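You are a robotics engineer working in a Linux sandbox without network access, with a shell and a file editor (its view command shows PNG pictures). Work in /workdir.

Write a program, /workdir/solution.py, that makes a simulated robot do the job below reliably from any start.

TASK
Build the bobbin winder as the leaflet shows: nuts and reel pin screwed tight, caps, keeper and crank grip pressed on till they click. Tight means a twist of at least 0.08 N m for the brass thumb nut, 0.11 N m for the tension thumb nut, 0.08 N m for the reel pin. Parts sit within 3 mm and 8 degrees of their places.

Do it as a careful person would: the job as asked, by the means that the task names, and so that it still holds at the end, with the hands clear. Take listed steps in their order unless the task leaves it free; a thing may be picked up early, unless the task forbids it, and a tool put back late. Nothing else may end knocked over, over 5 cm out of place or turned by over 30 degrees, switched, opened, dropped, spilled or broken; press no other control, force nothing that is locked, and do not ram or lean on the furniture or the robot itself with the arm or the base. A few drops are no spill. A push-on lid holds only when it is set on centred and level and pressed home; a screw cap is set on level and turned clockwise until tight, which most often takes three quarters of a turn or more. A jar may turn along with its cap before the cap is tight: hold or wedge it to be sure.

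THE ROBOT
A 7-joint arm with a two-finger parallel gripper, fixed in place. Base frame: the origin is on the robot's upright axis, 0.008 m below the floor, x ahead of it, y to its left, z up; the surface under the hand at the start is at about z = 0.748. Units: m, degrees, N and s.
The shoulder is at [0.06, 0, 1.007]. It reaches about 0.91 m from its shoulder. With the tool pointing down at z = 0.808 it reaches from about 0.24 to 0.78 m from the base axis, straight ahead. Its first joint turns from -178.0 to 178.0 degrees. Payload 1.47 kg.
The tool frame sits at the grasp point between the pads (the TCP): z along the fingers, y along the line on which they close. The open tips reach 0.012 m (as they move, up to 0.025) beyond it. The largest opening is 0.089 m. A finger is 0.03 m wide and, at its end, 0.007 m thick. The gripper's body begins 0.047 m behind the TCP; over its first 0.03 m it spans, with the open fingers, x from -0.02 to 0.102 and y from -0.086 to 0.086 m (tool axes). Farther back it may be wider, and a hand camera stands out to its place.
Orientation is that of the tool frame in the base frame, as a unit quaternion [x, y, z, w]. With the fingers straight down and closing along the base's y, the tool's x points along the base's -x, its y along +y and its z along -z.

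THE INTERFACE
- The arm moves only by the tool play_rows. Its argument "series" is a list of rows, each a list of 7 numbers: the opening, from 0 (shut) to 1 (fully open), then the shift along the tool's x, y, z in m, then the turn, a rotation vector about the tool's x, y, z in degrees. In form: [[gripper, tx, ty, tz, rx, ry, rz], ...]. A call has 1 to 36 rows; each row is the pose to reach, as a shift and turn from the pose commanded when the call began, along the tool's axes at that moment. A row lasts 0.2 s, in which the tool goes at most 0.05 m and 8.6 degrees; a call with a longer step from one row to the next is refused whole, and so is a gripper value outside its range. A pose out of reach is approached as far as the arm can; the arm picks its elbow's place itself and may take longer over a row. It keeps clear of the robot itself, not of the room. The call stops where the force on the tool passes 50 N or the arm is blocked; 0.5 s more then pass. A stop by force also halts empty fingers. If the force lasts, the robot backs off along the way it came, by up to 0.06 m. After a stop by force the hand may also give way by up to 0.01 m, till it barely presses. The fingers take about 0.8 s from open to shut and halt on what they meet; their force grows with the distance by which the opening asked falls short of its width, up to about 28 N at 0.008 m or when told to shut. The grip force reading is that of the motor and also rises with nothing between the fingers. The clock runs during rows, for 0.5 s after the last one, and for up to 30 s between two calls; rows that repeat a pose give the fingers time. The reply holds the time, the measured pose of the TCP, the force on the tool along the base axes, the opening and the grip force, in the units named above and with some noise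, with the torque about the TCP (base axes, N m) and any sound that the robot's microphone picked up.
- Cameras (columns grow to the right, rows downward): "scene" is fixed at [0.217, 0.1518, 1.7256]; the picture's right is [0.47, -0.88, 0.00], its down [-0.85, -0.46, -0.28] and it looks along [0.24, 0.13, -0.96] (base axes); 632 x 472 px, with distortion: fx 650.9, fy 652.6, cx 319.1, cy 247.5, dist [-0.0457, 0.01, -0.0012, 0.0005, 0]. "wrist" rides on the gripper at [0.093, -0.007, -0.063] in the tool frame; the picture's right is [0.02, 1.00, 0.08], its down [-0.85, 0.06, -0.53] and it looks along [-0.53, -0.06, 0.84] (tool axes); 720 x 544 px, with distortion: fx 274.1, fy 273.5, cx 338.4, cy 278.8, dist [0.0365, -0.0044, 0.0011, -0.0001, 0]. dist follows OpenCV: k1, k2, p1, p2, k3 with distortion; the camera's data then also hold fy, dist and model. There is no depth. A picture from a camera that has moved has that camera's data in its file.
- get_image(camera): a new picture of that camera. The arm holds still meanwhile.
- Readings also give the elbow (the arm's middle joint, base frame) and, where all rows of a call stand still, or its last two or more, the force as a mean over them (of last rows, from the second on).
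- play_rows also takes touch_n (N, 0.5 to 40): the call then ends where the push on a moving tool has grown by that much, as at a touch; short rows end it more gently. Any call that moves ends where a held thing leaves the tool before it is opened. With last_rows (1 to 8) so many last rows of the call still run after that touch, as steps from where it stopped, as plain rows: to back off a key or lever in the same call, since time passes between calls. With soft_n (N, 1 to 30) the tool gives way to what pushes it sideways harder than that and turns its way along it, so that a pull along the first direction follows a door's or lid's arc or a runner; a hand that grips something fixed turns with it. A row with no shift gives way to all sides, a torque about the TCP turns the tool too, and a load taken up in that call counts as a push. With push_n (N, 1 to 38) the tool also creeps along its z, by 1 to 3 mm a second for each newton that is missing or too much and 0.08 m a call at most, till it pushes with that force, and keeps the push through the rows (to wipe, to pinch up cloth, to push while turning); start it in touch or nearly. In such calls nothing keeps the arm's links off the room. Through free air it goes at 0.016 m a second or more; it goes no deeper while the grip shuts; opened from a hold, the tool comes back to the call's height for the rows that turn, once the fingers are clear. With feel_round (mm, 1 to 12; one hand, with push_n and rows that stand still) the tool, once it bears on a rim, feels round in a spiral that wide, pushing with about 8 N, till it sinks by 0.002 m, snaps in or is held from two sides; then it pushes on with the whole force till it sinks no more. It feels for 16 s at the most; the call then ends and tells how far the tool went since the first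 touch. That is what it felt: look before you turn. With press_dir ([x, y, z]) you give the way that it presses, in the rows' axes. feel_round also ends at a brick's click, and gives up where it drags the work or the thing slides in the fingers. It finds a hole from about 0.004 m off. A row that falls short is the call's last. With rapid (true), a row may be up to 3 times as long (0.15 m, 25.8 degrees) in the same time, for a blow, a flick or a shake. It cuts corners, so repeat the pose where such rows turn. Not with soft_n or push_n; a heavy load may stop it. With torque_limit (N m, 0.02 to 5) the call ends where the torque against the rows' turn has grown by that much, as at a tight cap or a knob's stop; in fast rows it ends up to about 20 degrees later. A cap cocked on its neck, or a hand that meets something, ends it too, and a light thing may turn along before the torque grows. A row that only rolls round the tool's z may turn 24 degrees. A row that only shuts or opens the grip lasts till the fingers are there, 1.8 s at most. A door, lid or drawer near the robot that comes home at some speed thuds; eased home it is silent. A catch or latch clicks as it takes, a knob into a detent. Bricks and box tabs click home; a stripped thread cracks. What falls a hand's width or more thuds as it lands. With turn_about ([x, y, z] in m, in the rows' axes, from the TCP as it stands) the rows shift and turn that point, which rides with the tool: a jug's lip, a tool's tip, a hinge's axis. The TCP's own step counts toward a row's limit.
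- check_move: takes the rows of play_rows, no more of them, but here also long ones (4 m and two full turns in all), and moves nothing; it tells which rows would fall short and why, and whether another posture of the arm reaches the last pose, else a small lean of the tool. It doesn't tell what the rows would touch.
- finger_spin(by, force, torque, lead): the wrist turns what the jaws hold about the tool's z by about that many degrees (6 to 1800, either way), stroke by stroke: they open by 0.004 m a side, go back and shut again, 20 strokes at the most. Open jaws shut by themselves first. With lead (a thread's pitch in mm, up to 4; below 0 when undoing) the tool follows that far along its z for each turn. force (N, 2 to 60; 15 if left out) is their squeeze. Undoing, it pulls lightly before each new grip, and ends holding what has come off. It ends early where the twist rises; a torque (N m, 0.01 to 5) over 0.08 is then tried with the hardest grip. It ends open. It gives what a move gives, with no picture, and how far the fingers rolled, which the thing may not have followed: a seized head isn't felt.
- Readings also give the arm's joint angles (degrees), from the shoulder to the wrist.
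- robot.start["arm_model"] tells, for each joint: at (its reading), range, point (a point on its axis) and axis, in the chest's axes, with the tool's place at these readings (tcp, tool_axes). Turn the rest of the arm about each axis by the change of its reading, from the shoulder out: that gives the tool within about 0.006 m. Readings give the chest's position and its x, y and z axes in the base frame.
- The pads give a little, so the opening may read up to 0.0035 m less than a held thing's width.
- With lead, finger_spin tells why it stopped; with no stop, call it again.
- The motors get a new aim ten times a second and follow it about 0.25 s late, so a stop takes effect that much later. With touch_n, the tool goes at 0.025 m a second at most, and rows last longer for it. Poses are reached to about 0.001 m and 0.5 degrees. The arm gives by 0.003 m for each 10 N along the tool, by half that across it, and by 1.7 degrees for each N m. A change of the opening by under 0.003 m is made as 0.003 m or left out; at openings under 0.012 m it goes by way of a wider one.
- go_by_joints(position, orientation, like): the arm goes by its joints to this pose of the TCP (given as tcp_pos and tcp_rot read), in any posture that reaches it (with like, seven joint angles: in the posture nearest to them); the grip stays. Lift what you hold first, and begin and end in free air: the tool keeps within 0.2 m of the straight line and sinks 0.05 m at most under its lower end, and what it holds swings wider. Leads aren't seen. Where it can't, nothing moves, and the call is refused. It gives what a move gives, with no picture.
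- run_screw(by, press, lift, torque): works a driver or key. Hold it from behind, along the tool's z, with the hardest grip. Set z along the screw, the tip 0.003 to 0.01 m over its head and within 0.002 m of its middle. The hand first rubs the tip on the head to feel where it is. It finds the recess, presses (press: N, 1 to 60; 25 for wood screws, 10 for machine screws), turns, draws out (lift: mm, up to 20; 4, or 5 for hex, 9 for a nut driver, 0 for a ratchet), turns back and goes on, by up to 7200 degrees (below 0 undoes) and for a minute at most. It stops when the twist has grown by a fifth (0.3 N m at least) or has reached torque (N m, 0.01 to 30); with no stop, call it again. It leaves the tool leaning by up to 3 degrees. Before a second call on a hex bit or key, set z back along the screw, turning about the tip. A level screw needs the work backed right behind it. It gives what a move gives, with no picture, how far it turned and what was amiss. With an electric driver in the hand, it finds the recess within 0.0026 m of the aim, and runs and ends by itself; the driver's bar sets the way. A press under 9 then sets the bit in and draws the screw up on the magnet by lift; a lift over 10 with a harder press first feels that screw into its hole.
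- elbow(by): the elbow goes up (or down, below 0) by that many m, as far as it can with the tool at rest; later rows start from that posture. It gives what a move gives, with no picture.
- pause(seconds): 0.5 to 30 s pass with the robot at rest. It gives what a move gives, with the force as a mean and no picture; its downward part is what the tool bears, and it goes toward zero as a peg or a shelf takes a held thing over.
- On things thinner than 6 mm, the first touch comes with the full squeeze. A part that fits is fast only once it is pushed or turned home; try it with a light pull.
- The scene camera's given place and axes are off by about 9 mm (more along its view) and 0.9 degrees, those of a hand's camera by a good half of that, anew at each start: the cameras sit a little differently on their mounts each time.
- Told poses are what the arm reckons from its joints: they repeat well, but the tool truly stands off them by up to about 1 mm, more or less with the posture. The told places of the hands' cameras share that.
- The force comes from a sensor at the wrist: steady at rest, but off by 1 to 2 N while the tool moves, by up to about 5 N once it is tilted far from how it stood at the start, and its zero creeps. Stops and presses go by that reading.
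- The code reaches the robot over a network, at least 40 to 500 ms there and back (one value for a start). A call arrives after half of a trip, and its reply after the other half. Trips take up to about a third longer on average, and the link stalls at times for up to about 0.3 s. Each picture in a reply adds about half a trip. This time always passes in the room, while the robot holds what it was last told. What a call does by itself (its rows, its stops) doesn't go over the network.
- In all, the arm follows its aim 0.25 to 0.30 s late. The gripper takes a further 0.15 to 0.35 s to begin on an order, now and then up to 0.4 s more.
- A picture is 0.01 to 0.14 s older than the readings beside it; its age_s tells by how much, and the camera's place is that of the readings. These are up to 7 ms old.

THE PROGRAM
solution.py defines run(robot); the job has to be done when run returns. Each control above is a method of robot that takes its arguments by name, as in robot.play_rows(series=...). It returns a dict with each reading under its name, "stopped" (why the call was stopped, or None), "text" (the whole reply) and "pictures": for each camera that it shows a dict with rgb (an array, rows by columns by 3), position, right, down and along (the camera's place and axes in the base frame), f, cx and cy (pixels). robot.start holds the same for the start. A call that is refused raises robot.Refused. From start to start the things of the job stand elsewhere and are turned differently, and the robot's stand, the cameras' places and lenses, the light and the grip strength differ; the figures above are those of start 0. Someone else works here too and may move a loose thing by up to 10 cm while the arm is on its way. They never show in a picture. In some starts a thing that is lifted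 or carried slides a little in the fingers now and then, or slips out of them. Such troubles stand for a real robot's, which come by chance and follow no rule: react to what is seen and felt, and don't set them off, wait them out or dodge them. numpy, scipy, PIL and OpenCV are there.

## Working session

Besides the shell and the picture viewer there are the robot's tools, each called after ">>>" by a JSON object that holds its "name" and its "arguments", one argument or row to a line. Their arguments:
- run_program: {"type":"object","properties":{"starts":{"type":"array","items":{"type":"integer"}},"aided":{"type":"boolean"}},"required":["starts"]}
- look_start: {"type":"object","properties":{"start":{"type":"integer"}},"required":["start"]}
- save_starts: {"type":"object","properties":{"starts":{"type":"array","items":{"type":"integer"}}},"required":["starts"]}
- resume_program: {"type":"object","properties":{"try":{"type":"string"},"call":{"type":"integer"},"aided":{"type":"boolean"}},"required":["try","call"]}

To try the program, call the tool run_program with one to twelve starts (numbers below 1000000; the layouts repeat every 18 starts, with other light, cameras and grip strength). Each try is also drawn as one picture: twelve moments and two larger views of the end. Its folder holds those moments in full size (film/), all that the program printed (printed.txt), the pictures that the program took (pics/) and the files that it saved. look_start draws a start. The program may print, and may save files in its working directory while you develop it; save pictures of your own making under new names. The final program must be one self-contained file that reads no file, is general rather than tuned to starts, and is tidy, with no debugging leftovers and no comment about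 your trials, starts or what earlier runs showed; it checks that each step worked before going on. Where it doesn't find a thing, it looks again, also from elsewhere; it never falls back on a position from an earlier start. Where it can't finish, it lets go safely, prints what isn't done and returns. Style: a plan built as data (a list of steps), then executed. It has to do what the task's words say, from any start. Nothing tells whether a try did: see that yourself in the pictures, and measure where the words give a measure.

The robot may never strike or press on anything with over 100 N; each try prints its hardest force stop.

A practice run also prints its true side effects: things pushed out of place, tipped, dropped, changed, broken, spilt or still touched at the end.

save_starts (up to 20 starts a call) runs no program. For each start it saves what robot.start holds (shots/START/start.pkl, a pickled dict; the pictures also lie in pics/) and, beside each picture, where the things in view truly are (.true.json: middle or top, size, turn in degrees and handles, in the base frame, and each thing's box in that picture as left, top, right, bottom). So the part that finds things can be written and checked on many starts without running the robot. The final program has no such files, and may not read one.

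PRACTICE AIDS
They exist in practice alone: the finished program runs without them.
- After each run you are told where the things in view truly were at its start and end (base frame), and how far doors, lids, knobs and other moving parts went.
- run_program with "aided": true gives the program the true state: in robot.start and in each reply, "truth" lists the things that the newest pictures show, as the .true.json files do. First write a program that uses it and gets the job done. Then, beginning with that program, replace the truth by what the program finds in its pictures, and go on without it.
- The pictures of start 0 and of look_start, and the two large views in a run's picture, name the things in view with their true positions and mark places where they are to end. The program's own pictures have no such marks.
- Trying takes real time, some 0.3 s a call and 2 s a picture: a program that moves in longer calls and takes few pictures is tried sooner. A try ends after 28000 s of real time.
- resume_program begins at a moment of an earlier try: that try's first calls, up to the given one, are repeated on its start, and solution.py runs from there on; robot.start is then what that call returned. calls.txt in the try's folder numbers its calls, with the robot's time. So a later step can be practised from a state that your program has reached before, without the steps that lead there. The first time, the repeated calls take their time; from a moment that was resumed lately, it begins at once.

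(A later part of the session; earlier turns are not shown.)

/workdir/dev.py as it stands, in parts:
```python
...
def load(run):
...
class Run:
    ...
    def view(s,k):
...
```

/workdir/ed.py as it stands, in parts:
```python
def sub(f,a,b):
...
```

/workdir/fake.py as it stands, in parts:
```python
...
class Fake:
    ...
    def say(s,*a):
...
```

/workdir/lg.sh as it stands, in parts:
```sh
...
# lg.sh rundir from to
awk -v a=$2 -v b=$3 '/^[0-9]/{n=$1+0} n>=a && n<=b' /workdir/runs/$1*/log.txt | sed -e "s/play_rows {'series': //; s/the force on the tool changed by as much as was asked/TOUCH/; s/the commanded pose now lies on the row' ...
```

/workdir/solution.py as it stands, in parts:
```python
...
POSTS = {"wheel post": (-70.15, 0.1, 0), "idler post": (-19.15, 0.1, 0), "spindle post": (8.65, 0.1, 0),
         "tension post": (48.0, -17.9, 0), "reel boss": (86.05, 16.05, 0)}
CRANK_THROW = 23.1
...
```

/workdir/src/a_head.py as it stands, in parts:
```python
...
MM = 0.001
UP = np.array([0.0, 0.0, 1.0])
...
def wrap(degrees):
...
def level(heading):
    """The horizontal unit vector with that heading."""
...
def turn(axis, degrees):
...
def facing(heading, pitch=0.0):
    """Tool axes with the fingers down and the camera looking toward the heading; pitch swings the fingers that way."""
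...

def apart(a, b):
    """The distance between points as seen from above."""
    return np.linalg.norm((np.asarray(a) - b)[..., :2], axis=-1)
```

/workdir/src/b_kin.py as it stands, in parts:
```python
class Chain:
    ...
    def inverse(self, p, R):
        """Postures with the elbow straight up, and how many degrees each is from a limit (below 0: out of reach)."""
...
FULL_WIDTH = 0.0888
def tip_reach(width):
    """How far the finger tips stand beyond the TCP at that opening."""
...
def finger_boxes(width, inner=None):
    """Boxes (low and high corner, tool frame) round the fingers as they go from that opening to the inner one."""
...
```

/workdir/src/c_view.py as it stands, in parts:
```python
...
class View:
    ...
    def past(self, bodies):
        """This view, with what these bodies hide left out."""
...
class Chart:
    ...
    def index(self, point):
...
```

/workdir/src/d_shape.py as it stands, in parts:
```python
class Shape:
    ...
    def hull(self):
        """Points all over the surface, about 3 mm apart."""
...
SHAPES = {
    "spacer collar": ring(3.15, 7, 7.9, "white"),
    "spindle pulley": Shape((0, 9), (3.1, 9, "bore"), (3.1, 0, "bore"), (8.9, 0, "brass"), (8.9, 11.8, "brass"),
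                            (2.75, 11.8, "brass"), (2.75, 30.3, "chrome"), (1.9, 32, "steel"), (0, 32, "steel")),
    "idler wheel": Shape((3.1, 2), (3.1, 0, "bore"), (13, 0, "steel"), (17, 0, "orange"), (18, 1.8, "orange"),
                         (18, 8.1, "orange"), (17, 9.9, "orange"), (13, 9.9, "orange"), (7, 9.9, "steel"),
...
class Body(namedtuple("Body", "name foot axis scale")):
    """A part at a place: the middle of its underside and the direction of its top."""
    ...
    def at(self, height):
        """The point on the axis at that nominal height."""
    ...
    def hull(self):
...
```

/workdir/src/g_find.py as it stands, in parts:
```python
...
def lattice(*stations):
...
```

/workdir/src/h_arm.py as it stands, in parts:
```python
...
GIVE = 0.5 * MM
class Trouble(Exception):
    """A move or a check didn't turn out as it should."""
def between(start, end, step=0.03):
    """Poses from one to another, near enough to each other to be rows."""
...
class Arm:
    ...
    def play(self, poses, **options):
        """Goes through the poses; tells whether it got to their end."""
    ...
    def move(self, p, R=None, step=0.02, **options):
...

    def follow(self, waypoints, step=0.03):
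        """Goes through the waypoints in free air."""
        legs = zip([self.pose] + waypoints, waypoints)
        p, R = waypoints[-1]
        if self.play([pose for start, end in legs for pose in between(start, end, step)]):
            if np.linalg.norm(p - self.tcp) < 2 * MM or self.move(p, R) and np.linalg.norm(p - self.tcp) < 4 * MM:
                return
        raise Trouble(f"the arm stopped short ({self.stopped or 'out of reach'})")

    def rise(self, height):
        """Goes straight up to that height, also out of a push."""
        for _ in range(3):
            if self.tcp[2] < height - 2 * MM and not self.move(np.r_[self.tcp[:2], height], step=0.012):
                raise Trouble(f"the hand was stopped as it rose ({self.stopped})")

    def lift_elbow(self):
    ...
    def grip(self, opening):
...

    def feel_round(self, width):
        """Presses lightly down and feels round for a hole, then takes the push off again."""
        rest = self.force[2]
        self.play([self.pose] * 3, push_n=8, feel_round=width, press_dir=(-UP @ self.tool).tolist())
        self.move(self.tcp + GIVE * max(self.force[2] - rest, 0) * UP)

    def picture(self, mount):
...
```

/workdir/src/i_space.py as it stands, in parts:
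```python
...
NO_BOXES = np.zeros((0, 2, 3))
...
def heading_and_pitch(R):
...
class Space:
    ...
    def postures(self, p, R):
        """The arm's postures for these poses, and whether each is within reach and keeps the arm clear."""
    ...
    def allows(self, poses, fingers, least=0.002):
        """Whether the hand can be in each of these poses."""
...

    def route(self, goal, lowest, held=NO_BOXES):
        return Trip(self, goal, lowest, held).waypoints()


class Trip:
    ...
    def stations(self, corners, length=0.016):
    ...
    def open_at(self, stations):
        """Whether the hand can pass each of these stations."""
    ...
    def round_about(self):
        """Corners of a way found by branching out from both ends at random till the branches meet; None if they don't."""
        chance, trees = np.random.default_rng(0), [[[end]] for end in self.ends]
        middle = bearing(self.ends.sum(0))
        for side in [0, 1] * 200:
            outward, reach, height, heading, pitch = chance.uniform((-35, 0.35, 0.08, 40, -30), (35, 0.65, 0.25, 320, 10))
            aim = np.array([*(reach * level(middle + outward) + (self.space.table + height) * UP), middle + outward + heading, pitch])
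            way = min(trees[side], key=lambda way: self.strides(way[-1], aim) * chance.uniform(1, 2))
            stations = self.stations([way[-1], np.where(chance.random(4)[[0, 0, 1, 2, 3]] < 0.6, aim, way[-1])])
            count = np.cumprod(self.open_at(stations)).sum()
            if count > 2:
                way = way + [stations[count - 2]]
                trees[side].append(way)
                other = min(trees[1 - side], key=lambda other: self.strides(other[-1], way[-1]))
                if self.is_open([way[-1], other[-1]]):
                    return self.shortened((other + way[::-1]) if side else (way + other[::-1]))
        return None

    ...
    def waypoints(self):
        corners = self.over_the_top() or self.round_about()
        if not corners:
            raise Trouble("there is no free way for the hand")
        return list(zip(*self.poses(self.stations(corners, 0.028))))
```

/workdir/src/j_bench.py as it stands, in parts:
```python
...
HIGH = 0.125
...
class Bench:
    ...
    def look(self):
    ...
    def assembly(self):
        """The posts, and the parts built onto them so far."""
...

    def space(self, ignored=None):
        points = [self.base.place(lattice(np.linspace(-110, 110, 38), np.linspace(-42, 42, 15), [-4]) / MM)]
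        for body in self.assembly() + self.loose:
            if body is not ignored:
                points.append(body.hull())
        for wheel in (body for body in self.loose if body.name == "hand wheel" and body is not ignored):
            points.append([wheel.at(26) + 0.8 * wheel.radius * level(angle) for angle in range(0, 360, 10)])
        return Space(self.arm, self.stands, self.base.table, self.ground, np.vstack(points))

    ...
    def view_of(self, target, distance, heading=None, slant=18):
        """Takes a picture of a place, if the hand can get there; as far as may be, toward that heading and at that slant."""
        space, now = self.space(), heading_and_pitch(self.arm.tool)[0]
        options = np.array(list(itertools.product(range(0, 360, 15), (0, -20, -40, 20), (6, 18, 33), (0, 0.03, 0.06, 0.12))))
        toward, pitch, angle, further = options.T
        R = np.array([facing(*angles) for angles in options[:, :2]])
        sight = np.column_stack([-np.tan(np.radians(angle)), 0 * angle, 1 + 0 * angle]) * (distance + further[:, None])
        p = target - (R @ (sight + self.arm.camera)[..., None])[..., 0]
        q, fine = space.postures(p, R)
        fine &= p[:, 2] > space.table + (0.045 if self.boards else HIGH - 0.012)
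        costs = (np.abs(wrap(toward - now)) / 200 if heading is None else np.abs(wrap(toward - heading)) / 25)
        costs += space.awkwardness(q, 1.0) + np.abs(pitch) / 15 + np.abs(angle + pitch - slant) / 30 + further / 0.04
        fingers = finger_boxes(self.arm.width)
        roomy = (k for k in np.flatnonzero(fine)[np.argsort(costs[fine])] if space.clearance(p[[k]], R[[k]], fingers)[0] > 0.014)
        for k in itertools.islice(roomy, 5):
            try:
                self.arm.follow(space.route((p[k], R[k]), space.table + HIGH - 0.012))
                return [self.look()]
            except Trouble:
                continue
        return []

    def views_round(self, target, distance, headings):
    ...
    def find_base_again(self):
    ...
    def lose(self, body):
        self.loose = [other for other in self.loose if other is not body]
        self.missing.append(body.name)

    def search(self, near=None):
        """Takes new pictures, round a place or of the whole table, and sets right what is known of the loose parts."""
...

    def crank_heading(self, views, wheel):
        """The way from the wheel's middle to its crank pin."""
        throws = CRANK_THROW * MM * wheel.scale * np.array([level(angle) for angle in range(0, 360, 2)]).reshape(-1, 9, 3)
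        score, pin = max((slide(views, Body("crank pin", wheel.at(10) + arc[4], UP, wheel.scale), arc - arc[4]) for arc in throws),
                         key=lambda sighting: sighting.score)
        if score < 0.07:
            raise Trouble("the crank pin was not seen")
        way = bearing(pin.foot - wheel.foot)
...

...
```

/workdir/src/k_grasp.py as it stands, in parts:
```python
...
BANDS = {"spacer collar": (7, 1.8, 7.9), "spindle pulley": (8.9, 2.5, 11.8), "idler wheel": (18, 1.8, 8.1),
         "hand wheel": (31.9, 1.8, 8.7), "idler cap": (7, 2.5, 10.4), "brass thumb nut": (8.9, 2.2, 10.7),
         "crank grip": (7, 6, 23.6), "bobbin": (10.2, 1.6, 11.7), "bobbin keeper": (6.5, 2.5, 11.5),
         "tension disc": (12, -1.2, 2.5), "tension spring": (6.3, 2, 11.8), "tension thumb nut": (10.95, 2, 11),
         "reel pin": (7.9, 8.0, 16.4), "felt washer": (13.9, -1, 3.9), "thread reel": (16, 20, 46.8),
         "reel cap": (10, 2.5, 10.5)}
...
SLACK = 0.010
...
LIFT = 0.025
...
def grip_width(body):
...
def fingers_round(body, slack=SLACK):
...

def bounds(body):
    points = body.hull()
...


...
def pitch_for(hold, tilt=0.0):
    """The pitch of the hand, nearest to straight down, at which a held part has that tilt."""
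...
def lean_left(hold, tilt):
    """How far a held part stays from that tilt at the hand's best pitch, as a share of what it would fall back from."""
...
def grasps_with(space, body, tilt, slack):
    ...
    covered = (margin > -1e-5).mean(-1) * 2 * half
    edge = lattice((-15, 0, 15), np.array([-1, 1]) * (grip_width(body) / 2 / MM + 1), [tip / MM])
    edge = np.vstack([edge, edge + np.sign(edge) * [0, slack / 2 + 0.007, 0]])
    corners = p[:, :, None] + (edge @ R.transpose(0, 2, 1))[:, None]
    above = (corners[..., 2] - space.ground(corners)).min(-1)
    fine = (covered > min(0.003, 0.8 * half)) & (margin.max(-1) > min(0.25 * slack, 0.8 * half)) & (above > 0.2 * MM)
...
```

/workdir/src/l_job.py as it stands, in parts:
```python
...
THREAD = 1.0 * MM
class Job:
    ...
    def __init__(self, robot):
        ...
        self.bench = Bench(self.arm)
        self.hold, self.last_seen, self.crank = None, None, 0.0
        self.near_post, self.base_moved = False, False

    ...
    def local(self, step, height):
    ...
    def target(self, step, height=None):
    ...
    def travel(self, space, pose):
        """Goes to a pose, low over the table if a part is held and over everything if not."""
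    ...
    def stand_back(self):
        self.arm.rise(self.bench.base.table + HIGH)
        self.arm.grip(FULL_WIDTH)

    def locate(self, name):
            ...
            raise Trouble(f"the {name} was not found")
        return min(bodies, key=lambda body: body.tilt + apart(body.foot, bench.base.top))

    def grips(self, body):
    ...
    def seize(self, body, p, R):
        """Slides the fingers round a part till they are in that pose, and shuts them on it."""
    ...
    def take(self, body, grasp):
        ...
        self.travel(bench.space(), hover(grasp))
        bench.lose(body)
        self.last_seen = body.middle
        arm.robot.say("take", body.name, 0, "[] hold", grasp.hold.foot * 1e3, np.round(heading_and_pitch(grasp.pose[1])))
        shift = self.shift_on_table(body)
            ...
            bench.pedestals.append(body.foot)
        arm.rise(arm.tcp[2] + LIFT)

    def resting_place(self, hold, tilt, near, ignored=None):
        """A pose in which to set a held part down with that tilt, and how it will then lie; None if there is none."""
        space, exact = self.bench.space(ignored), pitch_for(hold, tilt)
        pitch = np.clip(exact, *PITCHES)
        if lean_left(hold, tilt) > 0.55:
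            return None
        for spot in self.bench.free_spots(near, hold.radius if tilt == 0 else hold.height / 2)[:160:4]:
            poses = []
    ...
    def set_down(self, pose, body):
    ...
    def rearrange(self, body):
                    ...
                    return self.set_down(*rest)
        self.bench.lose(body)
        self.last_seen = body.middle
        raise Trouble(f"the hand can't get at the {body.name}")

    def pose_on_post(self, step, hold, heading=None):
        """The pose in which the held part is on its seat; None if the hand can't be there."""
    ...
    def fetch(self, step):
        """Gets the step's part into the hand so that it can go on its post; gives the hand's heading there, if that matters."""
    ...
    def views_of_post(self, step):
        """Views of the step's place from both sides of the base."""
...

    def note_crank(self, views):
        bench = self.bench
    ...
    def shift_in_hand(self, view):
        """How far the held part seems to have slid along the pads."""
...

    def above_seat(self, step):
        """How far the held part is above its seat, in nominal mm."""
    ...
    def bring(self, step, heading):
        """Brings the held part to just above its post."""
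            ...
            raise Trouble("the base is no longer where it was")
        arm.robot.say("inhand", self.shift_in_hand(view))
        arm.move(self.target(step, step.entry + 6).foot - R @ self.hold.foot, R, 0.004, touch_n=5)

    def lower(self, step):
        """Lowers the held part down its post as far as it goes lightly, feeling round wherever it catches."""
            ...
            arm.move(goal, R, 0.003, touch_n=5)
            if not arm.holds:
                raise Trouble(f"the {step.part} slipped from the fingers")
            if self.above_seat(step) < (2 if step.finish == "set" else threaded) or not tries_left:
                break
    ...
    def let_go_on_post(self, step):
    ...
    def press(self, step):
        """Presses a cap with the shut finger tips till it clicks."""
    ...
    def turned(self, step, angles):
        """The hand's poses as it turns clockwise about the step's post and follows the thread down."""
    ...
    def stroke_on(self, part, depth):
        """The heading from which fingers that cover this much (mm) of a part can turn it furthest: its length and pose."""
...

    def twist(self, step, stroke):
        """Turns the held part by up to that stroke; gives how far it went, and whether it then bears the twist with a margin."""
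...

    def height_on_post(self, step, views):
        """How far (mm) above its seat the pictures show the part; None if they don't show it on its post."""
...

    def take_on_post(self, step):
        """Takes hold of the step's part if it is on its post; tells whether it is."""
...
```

```bash
cd /workdir; cat > t22.py <<'E'
import glob,re,sys
for d in sorted(sum([glob.glob(f'runs/{int(a):03d}_*') for a in sys.argv[1:]],[])):
    try: L=open(d+'/log.txt').read().split('\n')
    except: continue
    step=''
    for i,l in enumerate(L):
        if l.startswith('# STEP'): step=l[7:]
        if l.startswith('# left') and ('nut' in step or step=='reel pin'):
            g=lambda l:(re.search(r'\} (\[[^\]]*\]).*? F (\[[^\]]*\]) T \[.*? (\S+)\] w (\S+)',l))
            a=[g(x) for x in L[i-1:i+9] if g(x)]; p0=eval(a[0][1])
            end=next((x for x in L[i:] if x.startswith(('# total','# TROUBLE'))),'')
            ih=next(x for x in L[i::-1] if x.startswith('# inhand'))
            print(d[5:].replace('start',''),step.split()[0][:4],l[7:11],ih[9:].replace(' ',''),' | '.join('%s %s'%(','.join('%.1f'%((u-v)*1e3) for u,v in zip(eval(m[1]),p0)),m[2].replace(' ','')) for m in [a[0],a[1],*a[4:6]])[12:],end[2:12])
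E
python3 t22.py 18 20
```

```text
018_12 bras 4.82 [0.41-1.19] [0.3,0.0,0.2] | 0.8,0.5,-0.3 [2.4,0.6,-0.7] | -0.4,0.0,0.0 [-0.1,-0.5,0.2] | -0.4,0.0,-0.1 [-0.3,-0.2,0.1] 
018_12 tens 5.68 [0.490.38] [0.1,-0.3,0.3] | 0.2,0.2,-0.5 [-1.0,0.0,0.7] | 0.2,0.2,-0.5 [0.0,0.1,0.2] | 0.9,-0.1,0.5 [-0.5,-0.2,0.3] 
018_12 reel 6.38 [0.370.55] [0.5,0.1,0.2] | -12.2,-7.0,-0.3 [-3.6,-7.9,3.9] | -12.2,-7.1,-0.3 [0.2,-0.5,0.4] | -11.9,-6.5,-0.8 [0.1,-0.2,0.2] 
018_3 bras 5.71 [0.36-0.92] [0.2,-0.2,-0.5] | 0.7,0.7,-0.4 [-0.1,-0.9,-0.6] | 0.7,0.7,-0.4 [-0.1,-0.4,-0.6] | 0.1,-0.5,-1.1 [0.2,-0.8,0.0] 
018_3 tens 7.62 [0.390.56] [0.2,-0.6,-0.1] | 0.4,-0.3,0.1 [0.4,-0.8,-0.5] | 0.4,-0.3,0.0 [0.9,-0.8,0.2] | 0.3,-0.4,-0.1 [0.5,-0.7,-0.3] 
018_3 reel 5.27 [0.841.4] [0.1,-1.3,0.2] | -8.6,-4.5,-0.9 [2.1,0.4,-2.9] | -9.0,-5.7,-0.7 [0.1,-0.8,-0.4] | -9.0,-5.7,-0.7 [0.2,-0.9,-0.2] 
020_19 bras 6.79 [0.450.09] [-0.1,-0.2,0.7] | 2.1,-16.8,-0.9 [-0.4,0.6,-2.9] | -0.1,-9.1,-2.2 [-0.4,-0.2,0.7] | -0.3,-8.1,-3.2 [-0.6,2.2,0.7] total 2212
020_23 bras 4.81 [0.44-0.53] [-0.7,-0.1,0.1] | 1.5,0.0,0.0 [1.8,1.0,-1.4] | 1.0,-0.8,3.6 [-0.9,0.0,-0.2] | 0.7,-1.3,3.2 [-0.5,0.1,-0.4] total 2107
020_23 tens 5.36 [0.40.36] [-1.0,-0.5,1.3] | -0.4,-0.1,-0.4 [-4.4,-0.3,0.9] | 0.4,0.3,-0.9 [-0.7,-2.2,0.2] | -0.7,-0.3,-1.2 [-3.7,-1.4,1.4] total 2205
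020_23 reel 5.69 [0.39-7.83] [-1.7,-0.8,0.3] | 18.8,13.4,-0.3 [0.5,0.3,-0.7] | 10.4,5.8,-0.3 [-1.8,-0.8,0.0] | 10.2,5.7,-0.3 [-2.1,-0.4,0.3] total 1865
020_24 bras 5.04 [0.44-0.21] [-0.2,-0.1,0.7] | -0.8,-0.1,-0.8 [-3.3,-0.2,0.1] | 0.3,-0.1,-0.8 [-0.5,0.0,0.0] | -0.9,0.0,-1.1 [-3.5,0.0,-0.2] total 1783
020_24 tens 3.93 [0.51-0.36] [-0.8,0.1,1.2] | -0.5,-0.4,-0.5 [-1.1,-0.2,0.7] | 0.5,0.8,-0.3 [-0.7,-0.2,0.7] | 0.6,0.7,-0.1 [-0.3,-0.5,0.7] total 2147
020_24 reel 5.36 [0.33-0.49] [-0.7,-0.1,0.9] | 1.0,0.6,-0.4 [-0.9,3.2,-0.6] | 0.5,0.7,0.9 [-1.2,-0.2,0.6] | 0.6,0.6,1.0 [-0.8,-0.4,0.6] total 2162
020_25 bras 7.46 [0.380.02] [-0.6,-0.3,0.4] | 0.3,-0.4,0.2 [-0.5,-3.0,3.0] | 0.1,-0.3,-2.2 [-0.5,0.5,2.1] | -0.6,-0.4,21.5 [-0.1,0.0,0.0] TROUBLE th
020_27 bras 5.29 [0.48-0.28] [-0.1,0.0,0.3] | 0.2,-0.1,-0.2 [-0.8,-0.3,0.0] | 0.6,0.6,0.3 [0.0,-0.3,0.3] | 0.6,0.3,-0.1 [-0.7,0.1,-0.3] total 2189
020_29 bras 6.28 [0.460.31] [-0.2,0.5,-0.1] | 0.2,0.0,-0.4 [0.4,-3.0,0.1] | 0.2,-0.1,-1.0 [-0.9,0.2,-0.2] | 0.5,0.0,-1.9 [-0.5,0.6,-0.1] total 2344
020_29 tens 7.70 [0.540.82] [-1.6,-0.2,-0.5] | -5.0,-5.5,0.7 [0.1,0.6,-0.5] | -3.0,-2.0,-4.6 [-0.3,0.2,-0.4] | -2.8,-2.1,-4.1 [-0.4,-0.2,0.9] TROUBLE th
020_29 tens 8.77 [0.29-3.62] [0.2,0.8,-0.1] | -18.8,-19.1,0.0 [0.0,0.2,0.5] | -10.1,-8.5,-3.5 [-0.5,0.8,-0.3] | -9.8,-8.4,-2.7 [-0.2,0.7,1.7] TROUBLE th
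020_29 tens 8.29 [0.45-2.94] [-0.2,0.8,1.2] | -0.1,0.0,0.0 [0.0,0.5,0.1] | -0.5,0.8,-3.7 [0.4,0.5,0.1] | -0.4,0.7,-3.2 [-0.1,-0.2,2.6] TROUBLE th
```

```bash
cd /workdir && cat > t23.py <<'E'
from dev import *
import re
for dd in sorted(sum([glob.glob(f'runs/{int(a):03d}_*') for a in sys.argv[1:]],[])):
    try: L=open(dd+'/log.txt').read().split('\n'); d=pickle.load(open(dd+'/shots.pkl','rb'))
    except: continue
    out=[]
    for i,l in enumerate(L):
        if l.startswith('# STEP'): step=l[7:]
        if ' PIC ' in l: k=int(l.split()[-1])
        if l.startswith('# take'): hold=np.array(re.search(r'hold \[([^\]]*)\]',l)[1].split(),float); kk=k+1
        if l.startswith('# inhand'):
            s=d['shots'][k]; p=np.array(s['o']['tcp_pos']); R=Rot.from_quat(s['o']['tcp_rot']).as_matrix(); est=np.array(l[10:-1].split(),float)
            ts=[t for t in s['truth'] or [] if t['name'].startswith(step) and np.linalg.norm(np.array(t['centre'])-p)<.06]
            if ts:
                t=ts[0]; c=(np.array(t['centre'])-UP*SHAPES[step].height/2e3*d['base'][2]-p)@R*1e3-hold
                if np.abs(c[:2]).max()>1.6 or abs(c[2])>2.2 and step!='hand wheel' or t.get('tilt',0)>3 or abs(est[1])>1.8: out.append('%s est%s true%s t%s'%(step,est,c.round(1),t.get('tilt')))
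            elif abs(est[1])>1.8: out.append('%s est%s'%(step,est))
    print(dd[5:],'; '.join(out))
E
python3 t23.py 20; grep -c "held thing left" runs/0{17,18,20}*/log.txt | grep -v ":0"; grep -h "TROUBLE" runs/0{18,20}*/log.txt | cut -c1-70| sort | uniq -c
```

```text
020_start19 spindle pulley est[ 0.46 -1.95] true[-0.5  0.1  0.2] t1
020_start20 
020_start22 
020_start23 spacer collar est[0.65 0.48] true[25.7  0.  28. ] t0; tension spring est[0.37 2.26] true[ 2.7  0.5 -0.2] t0; reel pin est[ 0.39 -7.83]
020_start24 idler cap est[0.27 2.48] true[ 1.5 -1.2  1.2] t0
020_start25 
020_start27 
020_start29 spindle pulley est[ 0.38 -0.58] true[-1.7  0.6  0.5] t0; tension thumb nut est[ 0.29 -3.62]; tension thumb nut est[ 0.45 -2.94]
020_start32 
020_start33 spacer collar est[ 0.47 -0.68] true[-26.7   0.6  29.7] t0
runs/020_start25/log.txt:2
runs/020_start29/log.txt:2
      4 # TROUBLE the arm stopped short (stopped in row 5: the force on the to
      1 # TROUBLE the arm stopped short (stopped in row 8: the force on the to
      1 # TROUBLE the brass thumb nut was lost while it was turned
      6 # TROUBLE the crank pin was not seen
      4 # TROUBLE the hand can't get at the brass thumb nut
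      5 # TROUBLE the hand can't get at the crank grip
      1 # TROUBLE the hand can't get at the idler wheel
      6 # TROUBLE the hand can't get at the spacer collar
      1 # TROUBLE the hand was stopped as it rose (stopped in row 2: the held 
      1 # TROUBLE the hand was stopped as it rose (stopped in row 3: the held 
      3 # TROUBLE the tension thumb nut was lost while it was turned
      2 # TROUBLE the tension thumb nut was not found
     21 # TROUBLE there is no free way for the hand
```

```bash
cd /workdir && n=$(grep -n "STEP reel pin" runs/020_start23/log.txt | cut -d: -f1); sed -n "$n,+26p" runs/020_start23/log.txt | sed -e "s/play_rows {'series': //; s/joints allow a turn[^]]*]//; s/, /,/g; s/mean force[^]]*]//; s/\b0\.\([0-9]\)/.\1/g" | cut -c1-170
```

```text
# STEP reel pin
687 t1635 r3111 (2,[.2795,.0,.0,.0,.0,.0,.0])} [.4875,.1383,.8275] F [-1.6,-.7,-.1] T [.11,-.23,.01] w .0244 .0   stops so far: 1,the hardest at 53 N
688 t1638 r3113 (13,[.2795,.1437,-.1245,-.0245,.007,-.7457,-72.4629])} [.6743,.1008,.8536] F [-1.9,-1.1,-.1] T [.17,-.27,.01] w .0244 .0  stops so far: 1,the hardest at 5
689 PIC 141
# take reel pin .61 [-.11 -.2   0.  ] hold [12.   -0.   32.58] [-160.    0.]
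690 t1642 r3116 (14,[.2795,-.0006,.0009,.0695,-.511,.2589,.0359]),'touch_n': 5} [.6738,.099,.7841] F [-1.6,-.8,.2] T [.13,-.25,.02] w .0244 .0  stops so far: 1,the hardes
691 t1644 r3117 (3,[.2795,.0001,-.0013,.01,.1128,.0199,.0359]),'touch_n': 5} [.6731,.1007,.774] F [-1.9,-.7,.1] T [.12,-.28,.01] w .0244 .1  stops so far: 1,the hardest a
692 t1646 r3118 (2,[.0,.0,.0,.0,.0,.0,.0])} [.6734,.1007,.7743] F [-1.9,-.6,.3] T [.12,-.28,.01] w .0148 27.5   stops so far: 1,the hardest at 53 N
693 t1647 r3120 (3,[.0,.0,.0001,-.025,.0,.0,.0])} [.6733,.101,.7997] F [-1.6,-.8,-.2] T [.13,-.23,.01] w .0148 27.5  stops so far: 1,the hardest at 53 N
694 t1650 r3123 (10,[.0,-.1331,-.0736,-.0033,.1374,-.1039,-7.5354])} [.5229,.1247,.8018] F [-1.5,-.8,-.1] T [.13,-.22,.01] w .0148 28.1  stops so far: 1,the hardest at 53
695 PIC 142
# inhand [ .39 -7.83]
696 t1652 r3126 (2,[.0,-.0001,.0002,.0067,.2224,.0347,-.1655]),'touch_n': 5} [.5232,.1247,.7957] F [-1.8,-.7,-.1] T [.11,-.26,.02] w .0148 27.8  stops so far: 1,the harde
697 t1654 r3130 (6,[.0,-.0004,.0001,.0151,-.334,-.1018,-.0002]),'touch_n': 5} [.5234,.1246,.7887] F [-1.7,-.8,.3] T [.12,-.3,.02] w .0148 27.7  stops so far: 1,the hardes
# left 5.699148240705678
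698 t1661 r3156 (21,[.0,.0229,-.0034,.0005,-.2344,.9614,164.997]),'torque_limit': .08} [.5422,.138,.7884] F [.5,.3,-.7] T [.13,-.28,.04] w .0148 27.8  stops so far: 1,the
699 t1663 r3160 (2,[.2231,.0,.0,.0,.0,.0,.0])} [.5413,.1381,.7884] F [-1.9,-.7,.0] T [.11,-.26,.0] w .0196 .0   stops so far: 1,the hardest at 53 N
700 t1664 r3162 elbow {'by': .2} [.5413,.1381,.7884] F [-1.8,-.8,.2] T [.14,-.25,.0] w .0196 .0 out of reach,approached as far as the arm can: row 1 stops so far: 1,the h
701 t1670 r3165 (23,[.2231,.011,-.0007,.0001,.4016,-.9293,-164.999])} [.5338,.1304,.7884] F [-1.8,-.8,.0] T [.13,-.25,.02] w .0196 .1  stops so far: 1,the hardest at 53 N
702 t1672 r3168 (2,[.0,.0,.0,.0,.0,.0,.0])} [.5336,.1303,.7884] F [-2.1,-.4,.3] T [.11,-.26,.01] w .0148 27.8   stops so far: 1,the hardest at 53 N
703 t1676 r3187 (21,[.0,-.0004,-.0001,.0005,-.8809,-.5585,164.9967]),'torque_limit': .08} [.5335,.1301,.788] F [-2.2,-.5,.4] T [.09,-.24,.03] w .0148 27.8  stops so far: 
704 t1678 r3190 (2,[.2231,.0,.0,.0,.0,.0,.0])} [.5335,.1301,.788] F [-1.8,-.7,.4] T [.11,-.26,.01] w .0196 .1   stops so far: 1,the hardest at 53 N
705 t1680 r3191 elbow {'by': .2} [.5335,.1301,.788] F [-1.6,-.7,.3] T [.12,-.23,.01] w .0196 .0 out of reach,approached as far as the arm can: row 1 stops so far: 1,the h
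706 t1685 r3194 (23,[.2231,-.0002,-.0001,.0,.4451,.2812,-164.9987])} [.5335,.1302,.7881] F [-1.8,-.8,.2] T [.13,-.25,.02] w .0196 .1  stops so far: 1,the hardest at 53 N
707 t1687 r3198 (2,[.0,.0,.0,.0,.0,.0,.0])} [.5335,.1301,.7881] F [-1.5,-.9,.2] T [.13,-.22,.01] w .0148 27.9   stops so far: 1,the hardest at 53 N
708 t1692 r3216 (21,[.0,.0,.0,.0005,1.2818,.3125,164.9947]),'torque_limit': .08} [.5336,.1303,.7874] F [-1.8,-.8,.3] T [.16,-.26,.03] w .0148 28.0  stops so far: 1,the ha
709 t1694 r3219 (2,[.2231,.0,.0,.0,.0,.0,.0])} [.5336,.1302,.7874] F [-1.8,-1.0,.1] T [.16,-.25,.01] w .0196 .1   stops so far: 1,the hardest at 53 N
```

```bash
cd /workdir && python3 - <<'E'
from ed import sub
f='src/h_arm.py'
sub(f,'''        """Goes through the waypoints in free air."""
''','''        """Goes through the waypoints in free air."""
        if not waypoints:
            raise Trouble("there is no free way for the hand")
''')
sub(f,'''        """Goes straight up to that height, also out of a push."""
        for _ in range(3):
            if self.tcp[2] < height - 2 * MM and not self.move(np.r_[self.tcp[:2], height], step=0.012):
                raise Trouble(f"the hand was stopped as it rose ({self.stopped})")
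''','''        """Goes straight up to that height, or as far as the arm reaches, also out of a push."""
        for _ in range(3):
            poses = between(self.pose, (np.r_[self.tcp[:2], height], self.tool), 0.012)
            poses = leading(poses, self.chain.inverse(*zip(*poses))[1] > 0)
            if self.tcp[2] < height - 2 * MM and not self.play(poses) and "left the tool" not in self.stopped:
                raise Trouble(f"the hand was stopped as it rose ({self.stopped})")
''')
sub(f,'''    def feel_round(self, width):
        """Presses lightly down and feels round for a hole, then takes the push off again."""
        rest = self.force[2]
        self.play([self.pose] * 3, push_n=8, feel_round=width, press_dir=(-UP @ self.tool).tolist())
        self.move(self.tcp + GIVE * max(self.force[2] - rest, 0) * UP)
''','''    def bear_down(self, poses, push, pull=0.0, **options):
        """Goes through the poses with a push, then eases it off or turns it into a pull; gives the pull that it then feels."""
        rest = self.force[2]
        self.play(poses, push_n=push, press_dir=(-UP @ self.tool).tolist(), **options)
        self.move(self.tcp + GIVE * (max(self.force[2] - rest, 0) + pull) * UP, step=0.003)
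        return rest - self.force[2]

    def feel_round(self, width):
        self.bear_down([self.pose] * 3, 8, feel_round=width)
''')
f='src/a_head.py'
sub(f,'def apart(','''def leading(items, flags):
    """The items up to the first whose flag is false."""
    return items[:int(np.cumprod(flags).sum())]


def apart(''')
f='src/i_space.py'
sub(f,'''        if not corners:
            raise Trouble("there is no free way for the hand")
        return list(''','''        return corners and list(''')
sub(f,'''    def route(self, goal, lowest, held=NO_BOXES):
''','''    def route(self, goal, lowest, held=NO_BOXES):
        """Waypoints to a pose; None if no way is free."""
''')
sub(f,'''            count = np.cumprod(self.open_at(stations)).sum()
            if count > 2:
                way = way + [stations[count - 2]]''','''            stations = leading(stations, self.open_at(stations))
            if len(stations) > 2:
                way = way + [stations[-2]]''')
f='src/j_bench.py'
sub(f,'''        for k in itertools.islice(roomy, 5):
            try:
                self.arm.follow(space.route((p[k], R[k]), space.table + HIGH - 0.012))
                return [self.look()]
            except Trouble:
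                continue
        return []
''','''        for k in itertools.islice(roomy, 3):
            way = space.route((p[k], R[k]), space.table + HIGH - 0.012)
            if way:
                return [self.look()] if self.arm.play(self.arm.through(way)) else []
        return []
''')
sub(f,'''    def space(self, ignored=None):''','''    def space(self, ignored=None, added=()):''')
sub(f,'''for body in self.assembly() + self.loose:
            if body is not''','''for body in [*self.assembly(), *self.loose, *added]:
            if body is not''')
sub(f,'''        self.loose = [other for other in self.loose if other is not body]
        self.missing.append(body.name)
''','''        self.missing += [other.name for other in self.loose if other is body]
        self.loose = [other for other in self.loose if other is not body]
''')
sub(f,'''    def crank_heading(self, views, wheel):
        """The way from the wheel's middle to its crank pin."""''','''    def crank_heading(self, views, wheel, name="crank pin"):
        """The way from the wheel's middle to its crank pin, or to the grip on it."""''')
sub(f,'Body("crank pin", wheel.at(10) + arc[4]','Body(name, wheel.at(10) + arc[4]')
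sub(f,'raise Trouble("the crank pin was not seen")','raise Trouble(f"the {name} was not seen")')
f='src/h_arm.py'
sub(f,'''    def follow(self, waypoints, step=0.03):''','''    def through(self, waypoints):
        return [pose for start, end in zip([self.pose] + waypoints, waypoints) for pose in between(start, end)]

    def follow(self, waypoints):''')
sub(f,'''        legs = zip([self.pose] + waypoints, waypoints)
''','')
sub(f,'self.play([pose for start, end in legs for pose in between(start, end, step)])','self.play(self.through(waypoints))')
f='src/k_grasp.py'
sub(f,'''    edge = lattice((-15, 0, 15), np.array([-1, 1]) * (grip_width(body) / 2 / MM + 1), [tip / MM])
    edge = np.vstack([edge, edge + np.sign(edge) * [0, slack / 2 + 0.007, 0]])
    corners = p[:, :, None] + (edge @ R.transpose(0, 2, 1))[:, None]
''','''    corners = p[:, :, None] + (tip_corners(body, slack) @ R.transpose(0, 2, 1))[:, None]
''')
sub(f,'def bounds(','''def tip_corners(body, slack=SLACK):
    """Points on the ends of the fingers, both shut on a part and opened round it."""
    half = grip_width(body) / 2 / MM + np.array([1, slack / 2 / MM + 8])
    return lattice((-15, 0, 15), np.r_[half, -half], [tip_reach(grip_width(body)) / MM])


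def bounds(''')
f='src/l_job.py'
sub(f,'''        self.hold, self.last_seen, self.crank = None, None, 0.0
''','''        self.sought, self.hold, self.last_seen, self.crank = None, None, None, 0.0
''')
sub(f,'''        self.arm.rise(self.bench.base.table + HIGH)
        self.arm.grip(FULL_WIDTH)
''','''        """Lifts the empty hand clear of everything and opens it, so that the camera sees between the fingers."""
        arm, space = self.arm, self.bench.space()
        arm.rise(space.table + HIGH)
        inward, heading = (self.bench.base.top - arm.tcp) * [1, 1, 0], heading_and_pitch(arm.tool)[0]
        poses = [arm.pose] + [(np.r_[(arm.tcp + share * inward)[:2], space.table + HIGH], facing(heading + swing))
                              for share in (0.25, 0.5, 0.75, 1) for swing in (0, 40, -40, 90, -90)]
        first = space.allows(poses, finger_boxes(FULL_WIDTH), 0.008).argmax()
        if first:
            self.travel(space, poses[first])
        arm.grip(FULL_WIDTH)
''')
sub(f,'''        return min(bodies, key=lambda body: body.tilt + apart(body.foot, bench.base.top))
''','''        self.sought = min(bodies, key=lambda body: body.tilt + apart(body.foot, bench.base.top))
        self.last_seen = self.sought.middle
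        return self.sought
''')
sub(f,'''        bench.lose(body)
        self.last_seen = body.middle
        arm.robot''','''        bench.lose(body)
        arm.robot''')
sub(f,'''        arm.rise(arm.tcp[2] + LIFT)
''','''        arm.rise(arm.tcp[2] + LIFT)
        self.check_hold()

    def check_hold(self):
        if not self.arm.holds:
            raise Trouble(f"the {self.hold.name} slipped from the fingers")
''')
sub(f,'''            if not arm.holds:
                raise Trouble(f"the {step.part} slipped from the fingers")
            if self.above''','''            self.check_hold()
            if self.above''')
sub(f,'''        self.bench.lose(body)
        self.last_seen = body.middle
        raise Trouble(f"the hand can't''','''        raise Trouble(f"the hand can't''')
sub(f,'''        if lean_left(hold, tilt) > 0.55:
            return None
''','''        depths = [(points @ facing(0, pitch)[2]).min() for points in (tip_corners(hold), hold.hull())]
        if lean_left(hold, tilt) > 0.55 or depths[0] < depths[1] - 0.0015 * (hold.height < 0.005):
            return None
''')
s=open(f).read()
a=s.index('    def note_crank('); b=s.index('    def above_seat(')
s=s[:a]+'''    def note_crank(self, views, name="crank pin"):
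        bench = self.bench
        others = [body for body in bench.assembly() if body.name != "crank pin"]
        wheel = next(body for body in others if body.name == "hand wheel")
        self.crank = wrap(bench.crank_heading([view.past(others) for view in views], wheel, name) - bench.base.yaw)
        self.arm.robot.say("crank", self.crank)
        pin = POSTS["wheel post"] + CRANK_THROW * level(self.crank) + 17.7 * UP
        bench.built = [entry for entry in bench.built if entry[0] != "crank pin"] + [("crank pin", pin)]

    def set_crank(self, step):
        """Turns the crank by its grip till it points at the idler, as on the leaflet."""
        for tries_left in (2, 1, 0):
            self.note_crank(self.views_of_post(step), step.part)
            if abs(self.crank) < 3 or not tries_left or not self.take_on_post(step, 0):
                return
            p, R = self.arm.pose
            arc = np.linspace(self.crank, 0, int(abs(self.crank) / 5) + 2)[1:]
            self.arm.play([(p + CRANK_THROW * MM * (level(angle) - level(self.crank)) @ turn(UP, -self.bench.base.yaw), R)
                           for angle in arc], touch_n=6)
            self.let_go_on_post(step)

'''+s[b:]
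a=s.index('    def twist('); b=s.index('    def height_on_post(')
s=s[:a]+'''    def start_thread(self, step):
        """Turns the held part onto its thread under a light push, till it resists a pull."""
        arm, fingers = self.arm, fingers_round(self.hold, 0.005)
        for _ in range(3):
            poses = self.turned(step, np.arange(0, 121 if abs(pitch_for(self.hold)) < 5 else 46, 5))
            poses = leading(poses, self.bench.space().allows(poses, fingers, 0.0)) or poses[:1]
            pull = arm.bear_down(poses, 5, 5, torque_limit=0.12)
            arm.robot.say("pull", len(poses), pull, self.above_seat(step))
            self.check_hold()
            if pull > 1.5:
                return arm.move(arm.tcp - GIVE * pull * UP)
            arm.follow([(p + 0.004 * UP, R) for p, R in poses[::-1]])
            self.lower(step)
            arm.feel_round(4)
        raise Trouble(f"the {step.part} did not take on its thread")

    def twist(self, step, stroke):
        """Grips the part and turns it by up to that stroke; gives how far it went, and whether it then bears the twist with a margin."""
        arm = self.arm
        rest, zero, before = arm.force, arm.torque[2], heading_and_pitch(arm.tool)[0]
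        arm.grip(0)
        if not self.grips(self.target(step)):
            raise Trouble(f"the {step.part} was lost while it was turned")
        centring = 0.2 * MM * (arm.force - rest) * [1, 1, 0] * (apart(arm.force, rest) > 2)
        arm.play([(p + centring, R) for p, R in self.turned(step, np.linspace(0, stroke, int(stroke / 8) + 2)[1:])], torque_limit=0.08)
        done, firm = wrap(before - heading_and_pitch(arm.tool)[0] - 90) + 90, 0
        easy = 0 if arm.stopped or arm.torque[2] - zero > 0.04 else 3
        while easy < (12 if firm else 3):
            twist = arm.torque[2] - zero
            easy, firm = (0 if twist > 0.04 else easy + 1), firm + (twist > 1.4 * step.twist)
            if twist > 1.9 * step.twist or firm > 7 and twist > 1.4 * step.twist:
                arm.robot.say("tight", twist, firm)
                return done, True
            if done > stroke - 2:
                break
            arm.play(self.turned(step, (1.5, 3)))
            done += 3
        return done, False

    def screw(self, step):
        """Turns a part down its thread, stroke by stroke, till it is tight; gives the degrees that took."""
        self.start_thread(step)
        run, total = np.clip(self.above_seat(step), 0, 5.7), 0.0
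        _, low, high = BANDS[step.part]
        self.hold = None
        while total < 4500:
            part = self.target(step, step.seat + max(run - THREAD / MM * total / 360, 0))
            self.arm.grip(grip_width(part) + 0.005)
            stroke, pose = max((self.stroke_on(part, depth) for depth in (high - low, 4.5)), key=lambda option: option[0])
            if stroke < 20:
                raise Trouble(f"there is no room to turn the {step.part}")
            self.roll_to(pose, part)
            done, tight = self.twist(step, stroke)
            total += max(done, 20)
            if tight:
                self.arm.robot.say("total", total)
                return total
        raise Trouble(f"the {step.part} did not get tight")

    def roll_to(self, pose, part):
        """Rolls the open fingers round a part to a pose, rising over whatever is in the way."""
        arm, space, (p, R) = self.arm, self.bench.space(), pose
        arm.lift_elbow()
        rolls = space.postures(np.array([p, arm.tcp]), np.array([R, arm.tool]))[0][:, 6]
        swings = [turn(UP, angle) @ R for angle in np.linspace(rolls[0] - rolls[1], 0, 24)]
        for rise in np.arange(0, 0.03, 0.003) + max(arm.tcp[2] - p[2] - MM, 0):
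            path = [(p + rise * UP, S) for S in swings]
            if abs(heading_and_pitch(arm.tool)[1]) < 5 and space.allows(path, fingers_round(part, 0.005), 0.0008)[1:].all():
                return arm.follow([path[0], path[12], path[-1], pose])
        self.travel(self.bench.space(added=[part]), pose)

'''+s[b:]
a=s.index('    def take_on_post(')
s=s[:a]+'''    def take_on_post(self, step, rise):
        """Takes hold of the step's part if it is on its post, about so far above its seat; tells whether it is."""
        arm, part = self.arm, self.target(step, step.seat + (rise if rise and rise > 2 else 0))
        reach = tip_reach(grip_width(part)) + max(BANDS[step.part][1], 1) * MM
        pose = self.pose_on_post(step, part._replace(foot=reach * UP, axis=-UP))
        if pose:
            arm.grip(grip_width(part) + 0.007)
            self.travel(self.bench.space(), (pose[0] + (step.entry - step.seat + 16) * MM * UP + part.height * UP, pose[1]))
            try:
                self.seize(part, part.foot + reach * UP, pose[1])
            except Trouble:
                arm.rise(self.bench.base.table + HIGH)
        return self.hold is not None

    def attempt(self, step):
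        arm, bench = self.arm, self.bench
        if self.base_moved:
            self.stand_back()
            bench.find_base_again()
            self.base_moved = False
        felt = self.near_post and self.take_on_post(step, self.height_on_post(step, self.views_of_post(step)))
        if not felt:
            self.near_post, arm.clicks = False, 0
            if step.post == "crank pin":
                self.note_crank(self.views_of_post(step))
            self.bring(step, self.fetch(step))
        self.near_post = True
        self.lower(step)
        arm.robot.say("left", self.above_seat(step))
        home = self.screw(step) > 1400 if step.finish == "screw" else self.above_seat(step) < 2 or step.finish == "press"
        self.let_go_on_post(step)
        if step.finish == "press":
            self.press(step)
        if step.post == "crank pin":
            self.set_crank(step)
        views = [bench.look()]
        if not (home and (self.height_on_post(step, views) is not None or felt)):
            views = self.views_of_post(step)
            rise = self.height_on_post(step, views)
            if rise is None or rise > 2:
                raise Trouble(f"the {step.part} is not seen on its seat")
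        bench.missing.remove(step.part)
        bench.built.append((step.part, self.local(step, step.seat)))
        if step.part in ("hand wheel", "idler wheel"):
            self.note_crank(views)

    def free_hand(self, step):
        """Leaves whatever the hand holds on its post or sets it down, and lifts the hand clear."""
        arm = self.arm
        if self.hold and arm.holds:
            clear = (step.entry - step.seat + 14 - self.above_seat(step)) * MM * self.near_post
            if clear <= 0 or arm.move(arm.tcp + clear * UP, step=0.004, touch_n=4):
                rest = self.resting_place(self.hold, 0, arm.tcp) or self.resting_place(self.hold, 90, arm.tcp)
                self.near_post = False
                if rest:
                    self.set_down(*rest)
        if self.hold:
            self.hold, self.last_seen = None, arm.tcp
        if arm.holds:
            arm.grip(arm.width + 0.007)
        arm.rise(self.bench.base.table + HIGH)

    def do(self, step):
        self.sought, self.last_seen, self.near_post = None, None, False
        for again in range(6):
            try:
                if again:
                    self.bench.lose(self.sought)
                    self.free_hand(step)
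                return self.attempt(step)
            except Trouble as trouble:
                self.arm.robot.say("TROUBLE", trouble)
                print(f"{step.part}: {trouble}")
        raise Trouble(f"the {step.part} could not be fitted")
'''
s=s.replace('''        arm.robot.say("inhand", self.shift_in_hand(view))
''','''        arm.robot.say("inhand [0 0]")
''')
open(f,'w').write(s)
E
./all.sh fake.py; cat src/g_find.py | sed -n 1,140p
```

```text
0 7s 1169 **FAIL spacer collar: the spacer collar slipped from the fingers @fetch/take/take **FAIL spacer collar: the spacer collar slipped from the fingers @fetch/take/take **FAIL spacer collar: the spacer collar slipped from the fingers @fetch/take/take **FAIL spindle pulley: the spindle pulley slipped from the fingers @fetch/take/take **FAIL hand wheel: the hand wheel slipped from the fingers @fetch/take/take **FAIL idler wheel: the idler wheel slipped from the fingers @fetch/take/take nut t0 p20 **FAIL brass thumb nut: the brass thumb nut slipped from the fingers @fetch/take/take **FAIL idler cap: the idler cap slipped from the fingers @fetch/take/take grip t87 p20 **FAIL crank grip: the crank grip slipped from the fingers @fetch/rearrange/take/take **FAIL bobbin: the bobbin slipped from the fingers @fetch/take/take **FAIL bobbin keeper: the bobbin keeper slipped from the fingers @fetch/take/take **FAIL tension disc: the tension disc slipped from the fingers @fetch/take/take **FAIL tension disc: the tension disc slipped from the fingers @fetch/take/take **FAIL tension spring: the tension spring slipped from the fingers @fetch/take/take **FAIL tension thumb nut: the tension thumb nut slipped from the fingers @fetch/take/take **FAIL reel pin: the reel pin slipped from the fingers @fetch/take/take **FAIL felt washer: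 the felt washer slipped from the fingers @fetch/take/take **FAIL thread reel: the thread reel slipped from the fingers @fetch/take/take **FAIL reel cap: the reel cap slipped from the fingers @fetch/take/take
1 6s 1206 **FAIL spacer collar: the spacer collar slipped from the fingers @fetch/take/take **FAIL spacer collar: the spacer collar slipped from the fingers @fetch/take/take **FAIL spacer collar: the spacer collar slipped from the fingers @fetch/take/take **FAIL spindle pulley: the spindle pulley slipped from the fingers @fetch/take/take **FAIL hand wheel: the hand wheel slipped from the fingers @fetch/take/take **FAIL idler wheel: the idler wheel slipped from the fingers @fetch/take/take **FAIL brass thumb nut: the brass thumb nut slipped from the fingers @fetch/take/take cap t0 p20 **FAIL idler cap: the idler cap slipped from the fingers @fetch/take/take grip t90 p20 **FAIL crank grip: the crank grip slipped from the fingers @fetch/rearrange/take/take **FAIL bobbin: the bobbin slipped from the fingers @fetch/take/take **FAIL bobbin keeper: the bobbin keeper slipped from the fingers @fetch/take/take **FAIL tension disc: the tension disc slipped from the fingers @fetch/take/take **FAIL tension disc: the tension disc slipped from the fingers @fetch/take/take **FAIL tension spring: the tension spring slipped from the fingers @fetch/take/take **FAIL tension thumb nut: the tension thumb nut slipped from the fingers @fetch/take/take **FAIL reel pin: the reel pin slipped from the fingers @fetch/take/take **FAIL felt washer: the felt washer slipped from the fingers @fetch/take/take **FAIL thread reel: the thread reel slipped from the fingers @fetch/take/take **FAIL reel cap: the reel cap slipped from the fingers @fetch/take/take
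2 5s 1160 **FAIL spacer collar: the spacer collar slipped from the fingers @fetch/take/take **FAIL spacer collar: the spacer collar slipped from the fingers @fetch/take/take collar t43 p10 **FAIL spacer collar: the spacer collar slipped from the fingers @fetch/rearrange/take/take **FAIL spindle pulley: the spindle pulley slipped from the fingers @fetch/take/take **FAIL hand wheel: the hand wheel slipped from the fingers @fetch/take/take **FAIL idler wheel: the idler wheel slipped from the fingers @fetch/take/take **FAIL brass thumb nut: the brass thumb nut slipped from the fingers @fetch/take/take cap t0 p20 **FAIL idler cap: the idler cap slipped from the fingers @fetch/take/take grip t89 p20 **FAIL crank grip: the crank grip slipped from the fingers @fetch/rearrange/take/take **FAIL bobbin: the bobbin slipped from the fingers @fetch/take/take **FAIL bobbin keeper: the bobbin keeper slipped from the fingers @fetch/take/take **FAIL tension disc: the tension disc slipped from the fingers @fetch/take/take **FAIL tension disc: the tension disc slipped from the fingers @fetch/take/take **FAIL tension spring: the tension spring slipped from the fingers @fetch/take/take **FAIL tension thumb nut: the tension thumb nut slipped from the fingers @fetch/take/take **FAIL reel pin: the reel pin slipped from the fingers @fetch/take/take **FAIL felt washer: the felt washer slipped from the fingers @fetch/take/take **FAIL thread reel: the thread reel slipped from the fingers @fetch/take/take **FAIL reel cap: the reel cap slipped from the fingers @fetch/take/take
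3 6s 1155 **FAIL spacer collar: the spacer collar slipped from the fingers @fetch/take/take **FAIL spacer collar: the spacer collar slipped from the fingers @fetch/take/take **FAIL spacer collar: the spacer collar slipped from the fingers @fetch/take/take **FAIL spindle pulley: the spindle pulley slipped from the fingers @fetch/take/take **FAIL hand wheel: the hand wheel slipped from the fingers @fetch/take/take **FAIL idler wheel: the idler wheel slipped from the fingers @fetch/take/take **FAIL brass thumb nut: the brass thumb nut slipped from the fingers @fetch/take/take **FAIL idler cap: the idler cap slipped from the fingers @fetch/take/take grip t88 p20 **FAIL crank grip: the crank grip slipped from the fingers @fetch/rearrange/take/take **FAIL bobbin: the bobbin slipped from the fingers @fetch/take/take **FAIL bobbin keeper: the bobbin keeper slipped from the fingers @fetch/take/take **FAIL tension disc: the tension disc slipped from the fingers @fetch/take/take **FAIL tension disc: the tension disc slipped from the fingers @fetch/take/take **FAIL tension spring: the tension spring slipped from the fingers @fetch/take/take **FAIL tension thumb nut: the tension thumb nut slipped from the fingers @fetch/take/take pin t0 p-10 **FAIL reel pin: the reel pin slipped from the fingers @fetch/take/take **FAIL felt washer: the felt washer slipped from the fingers @fetch/take/take **FAIL thread reel: the thread reel slipped from the fingers @fetch/take/take cap t34 p0 **FAIL reel cap: the reel cap slipped from the fingers @fetch/rearrange/take/take
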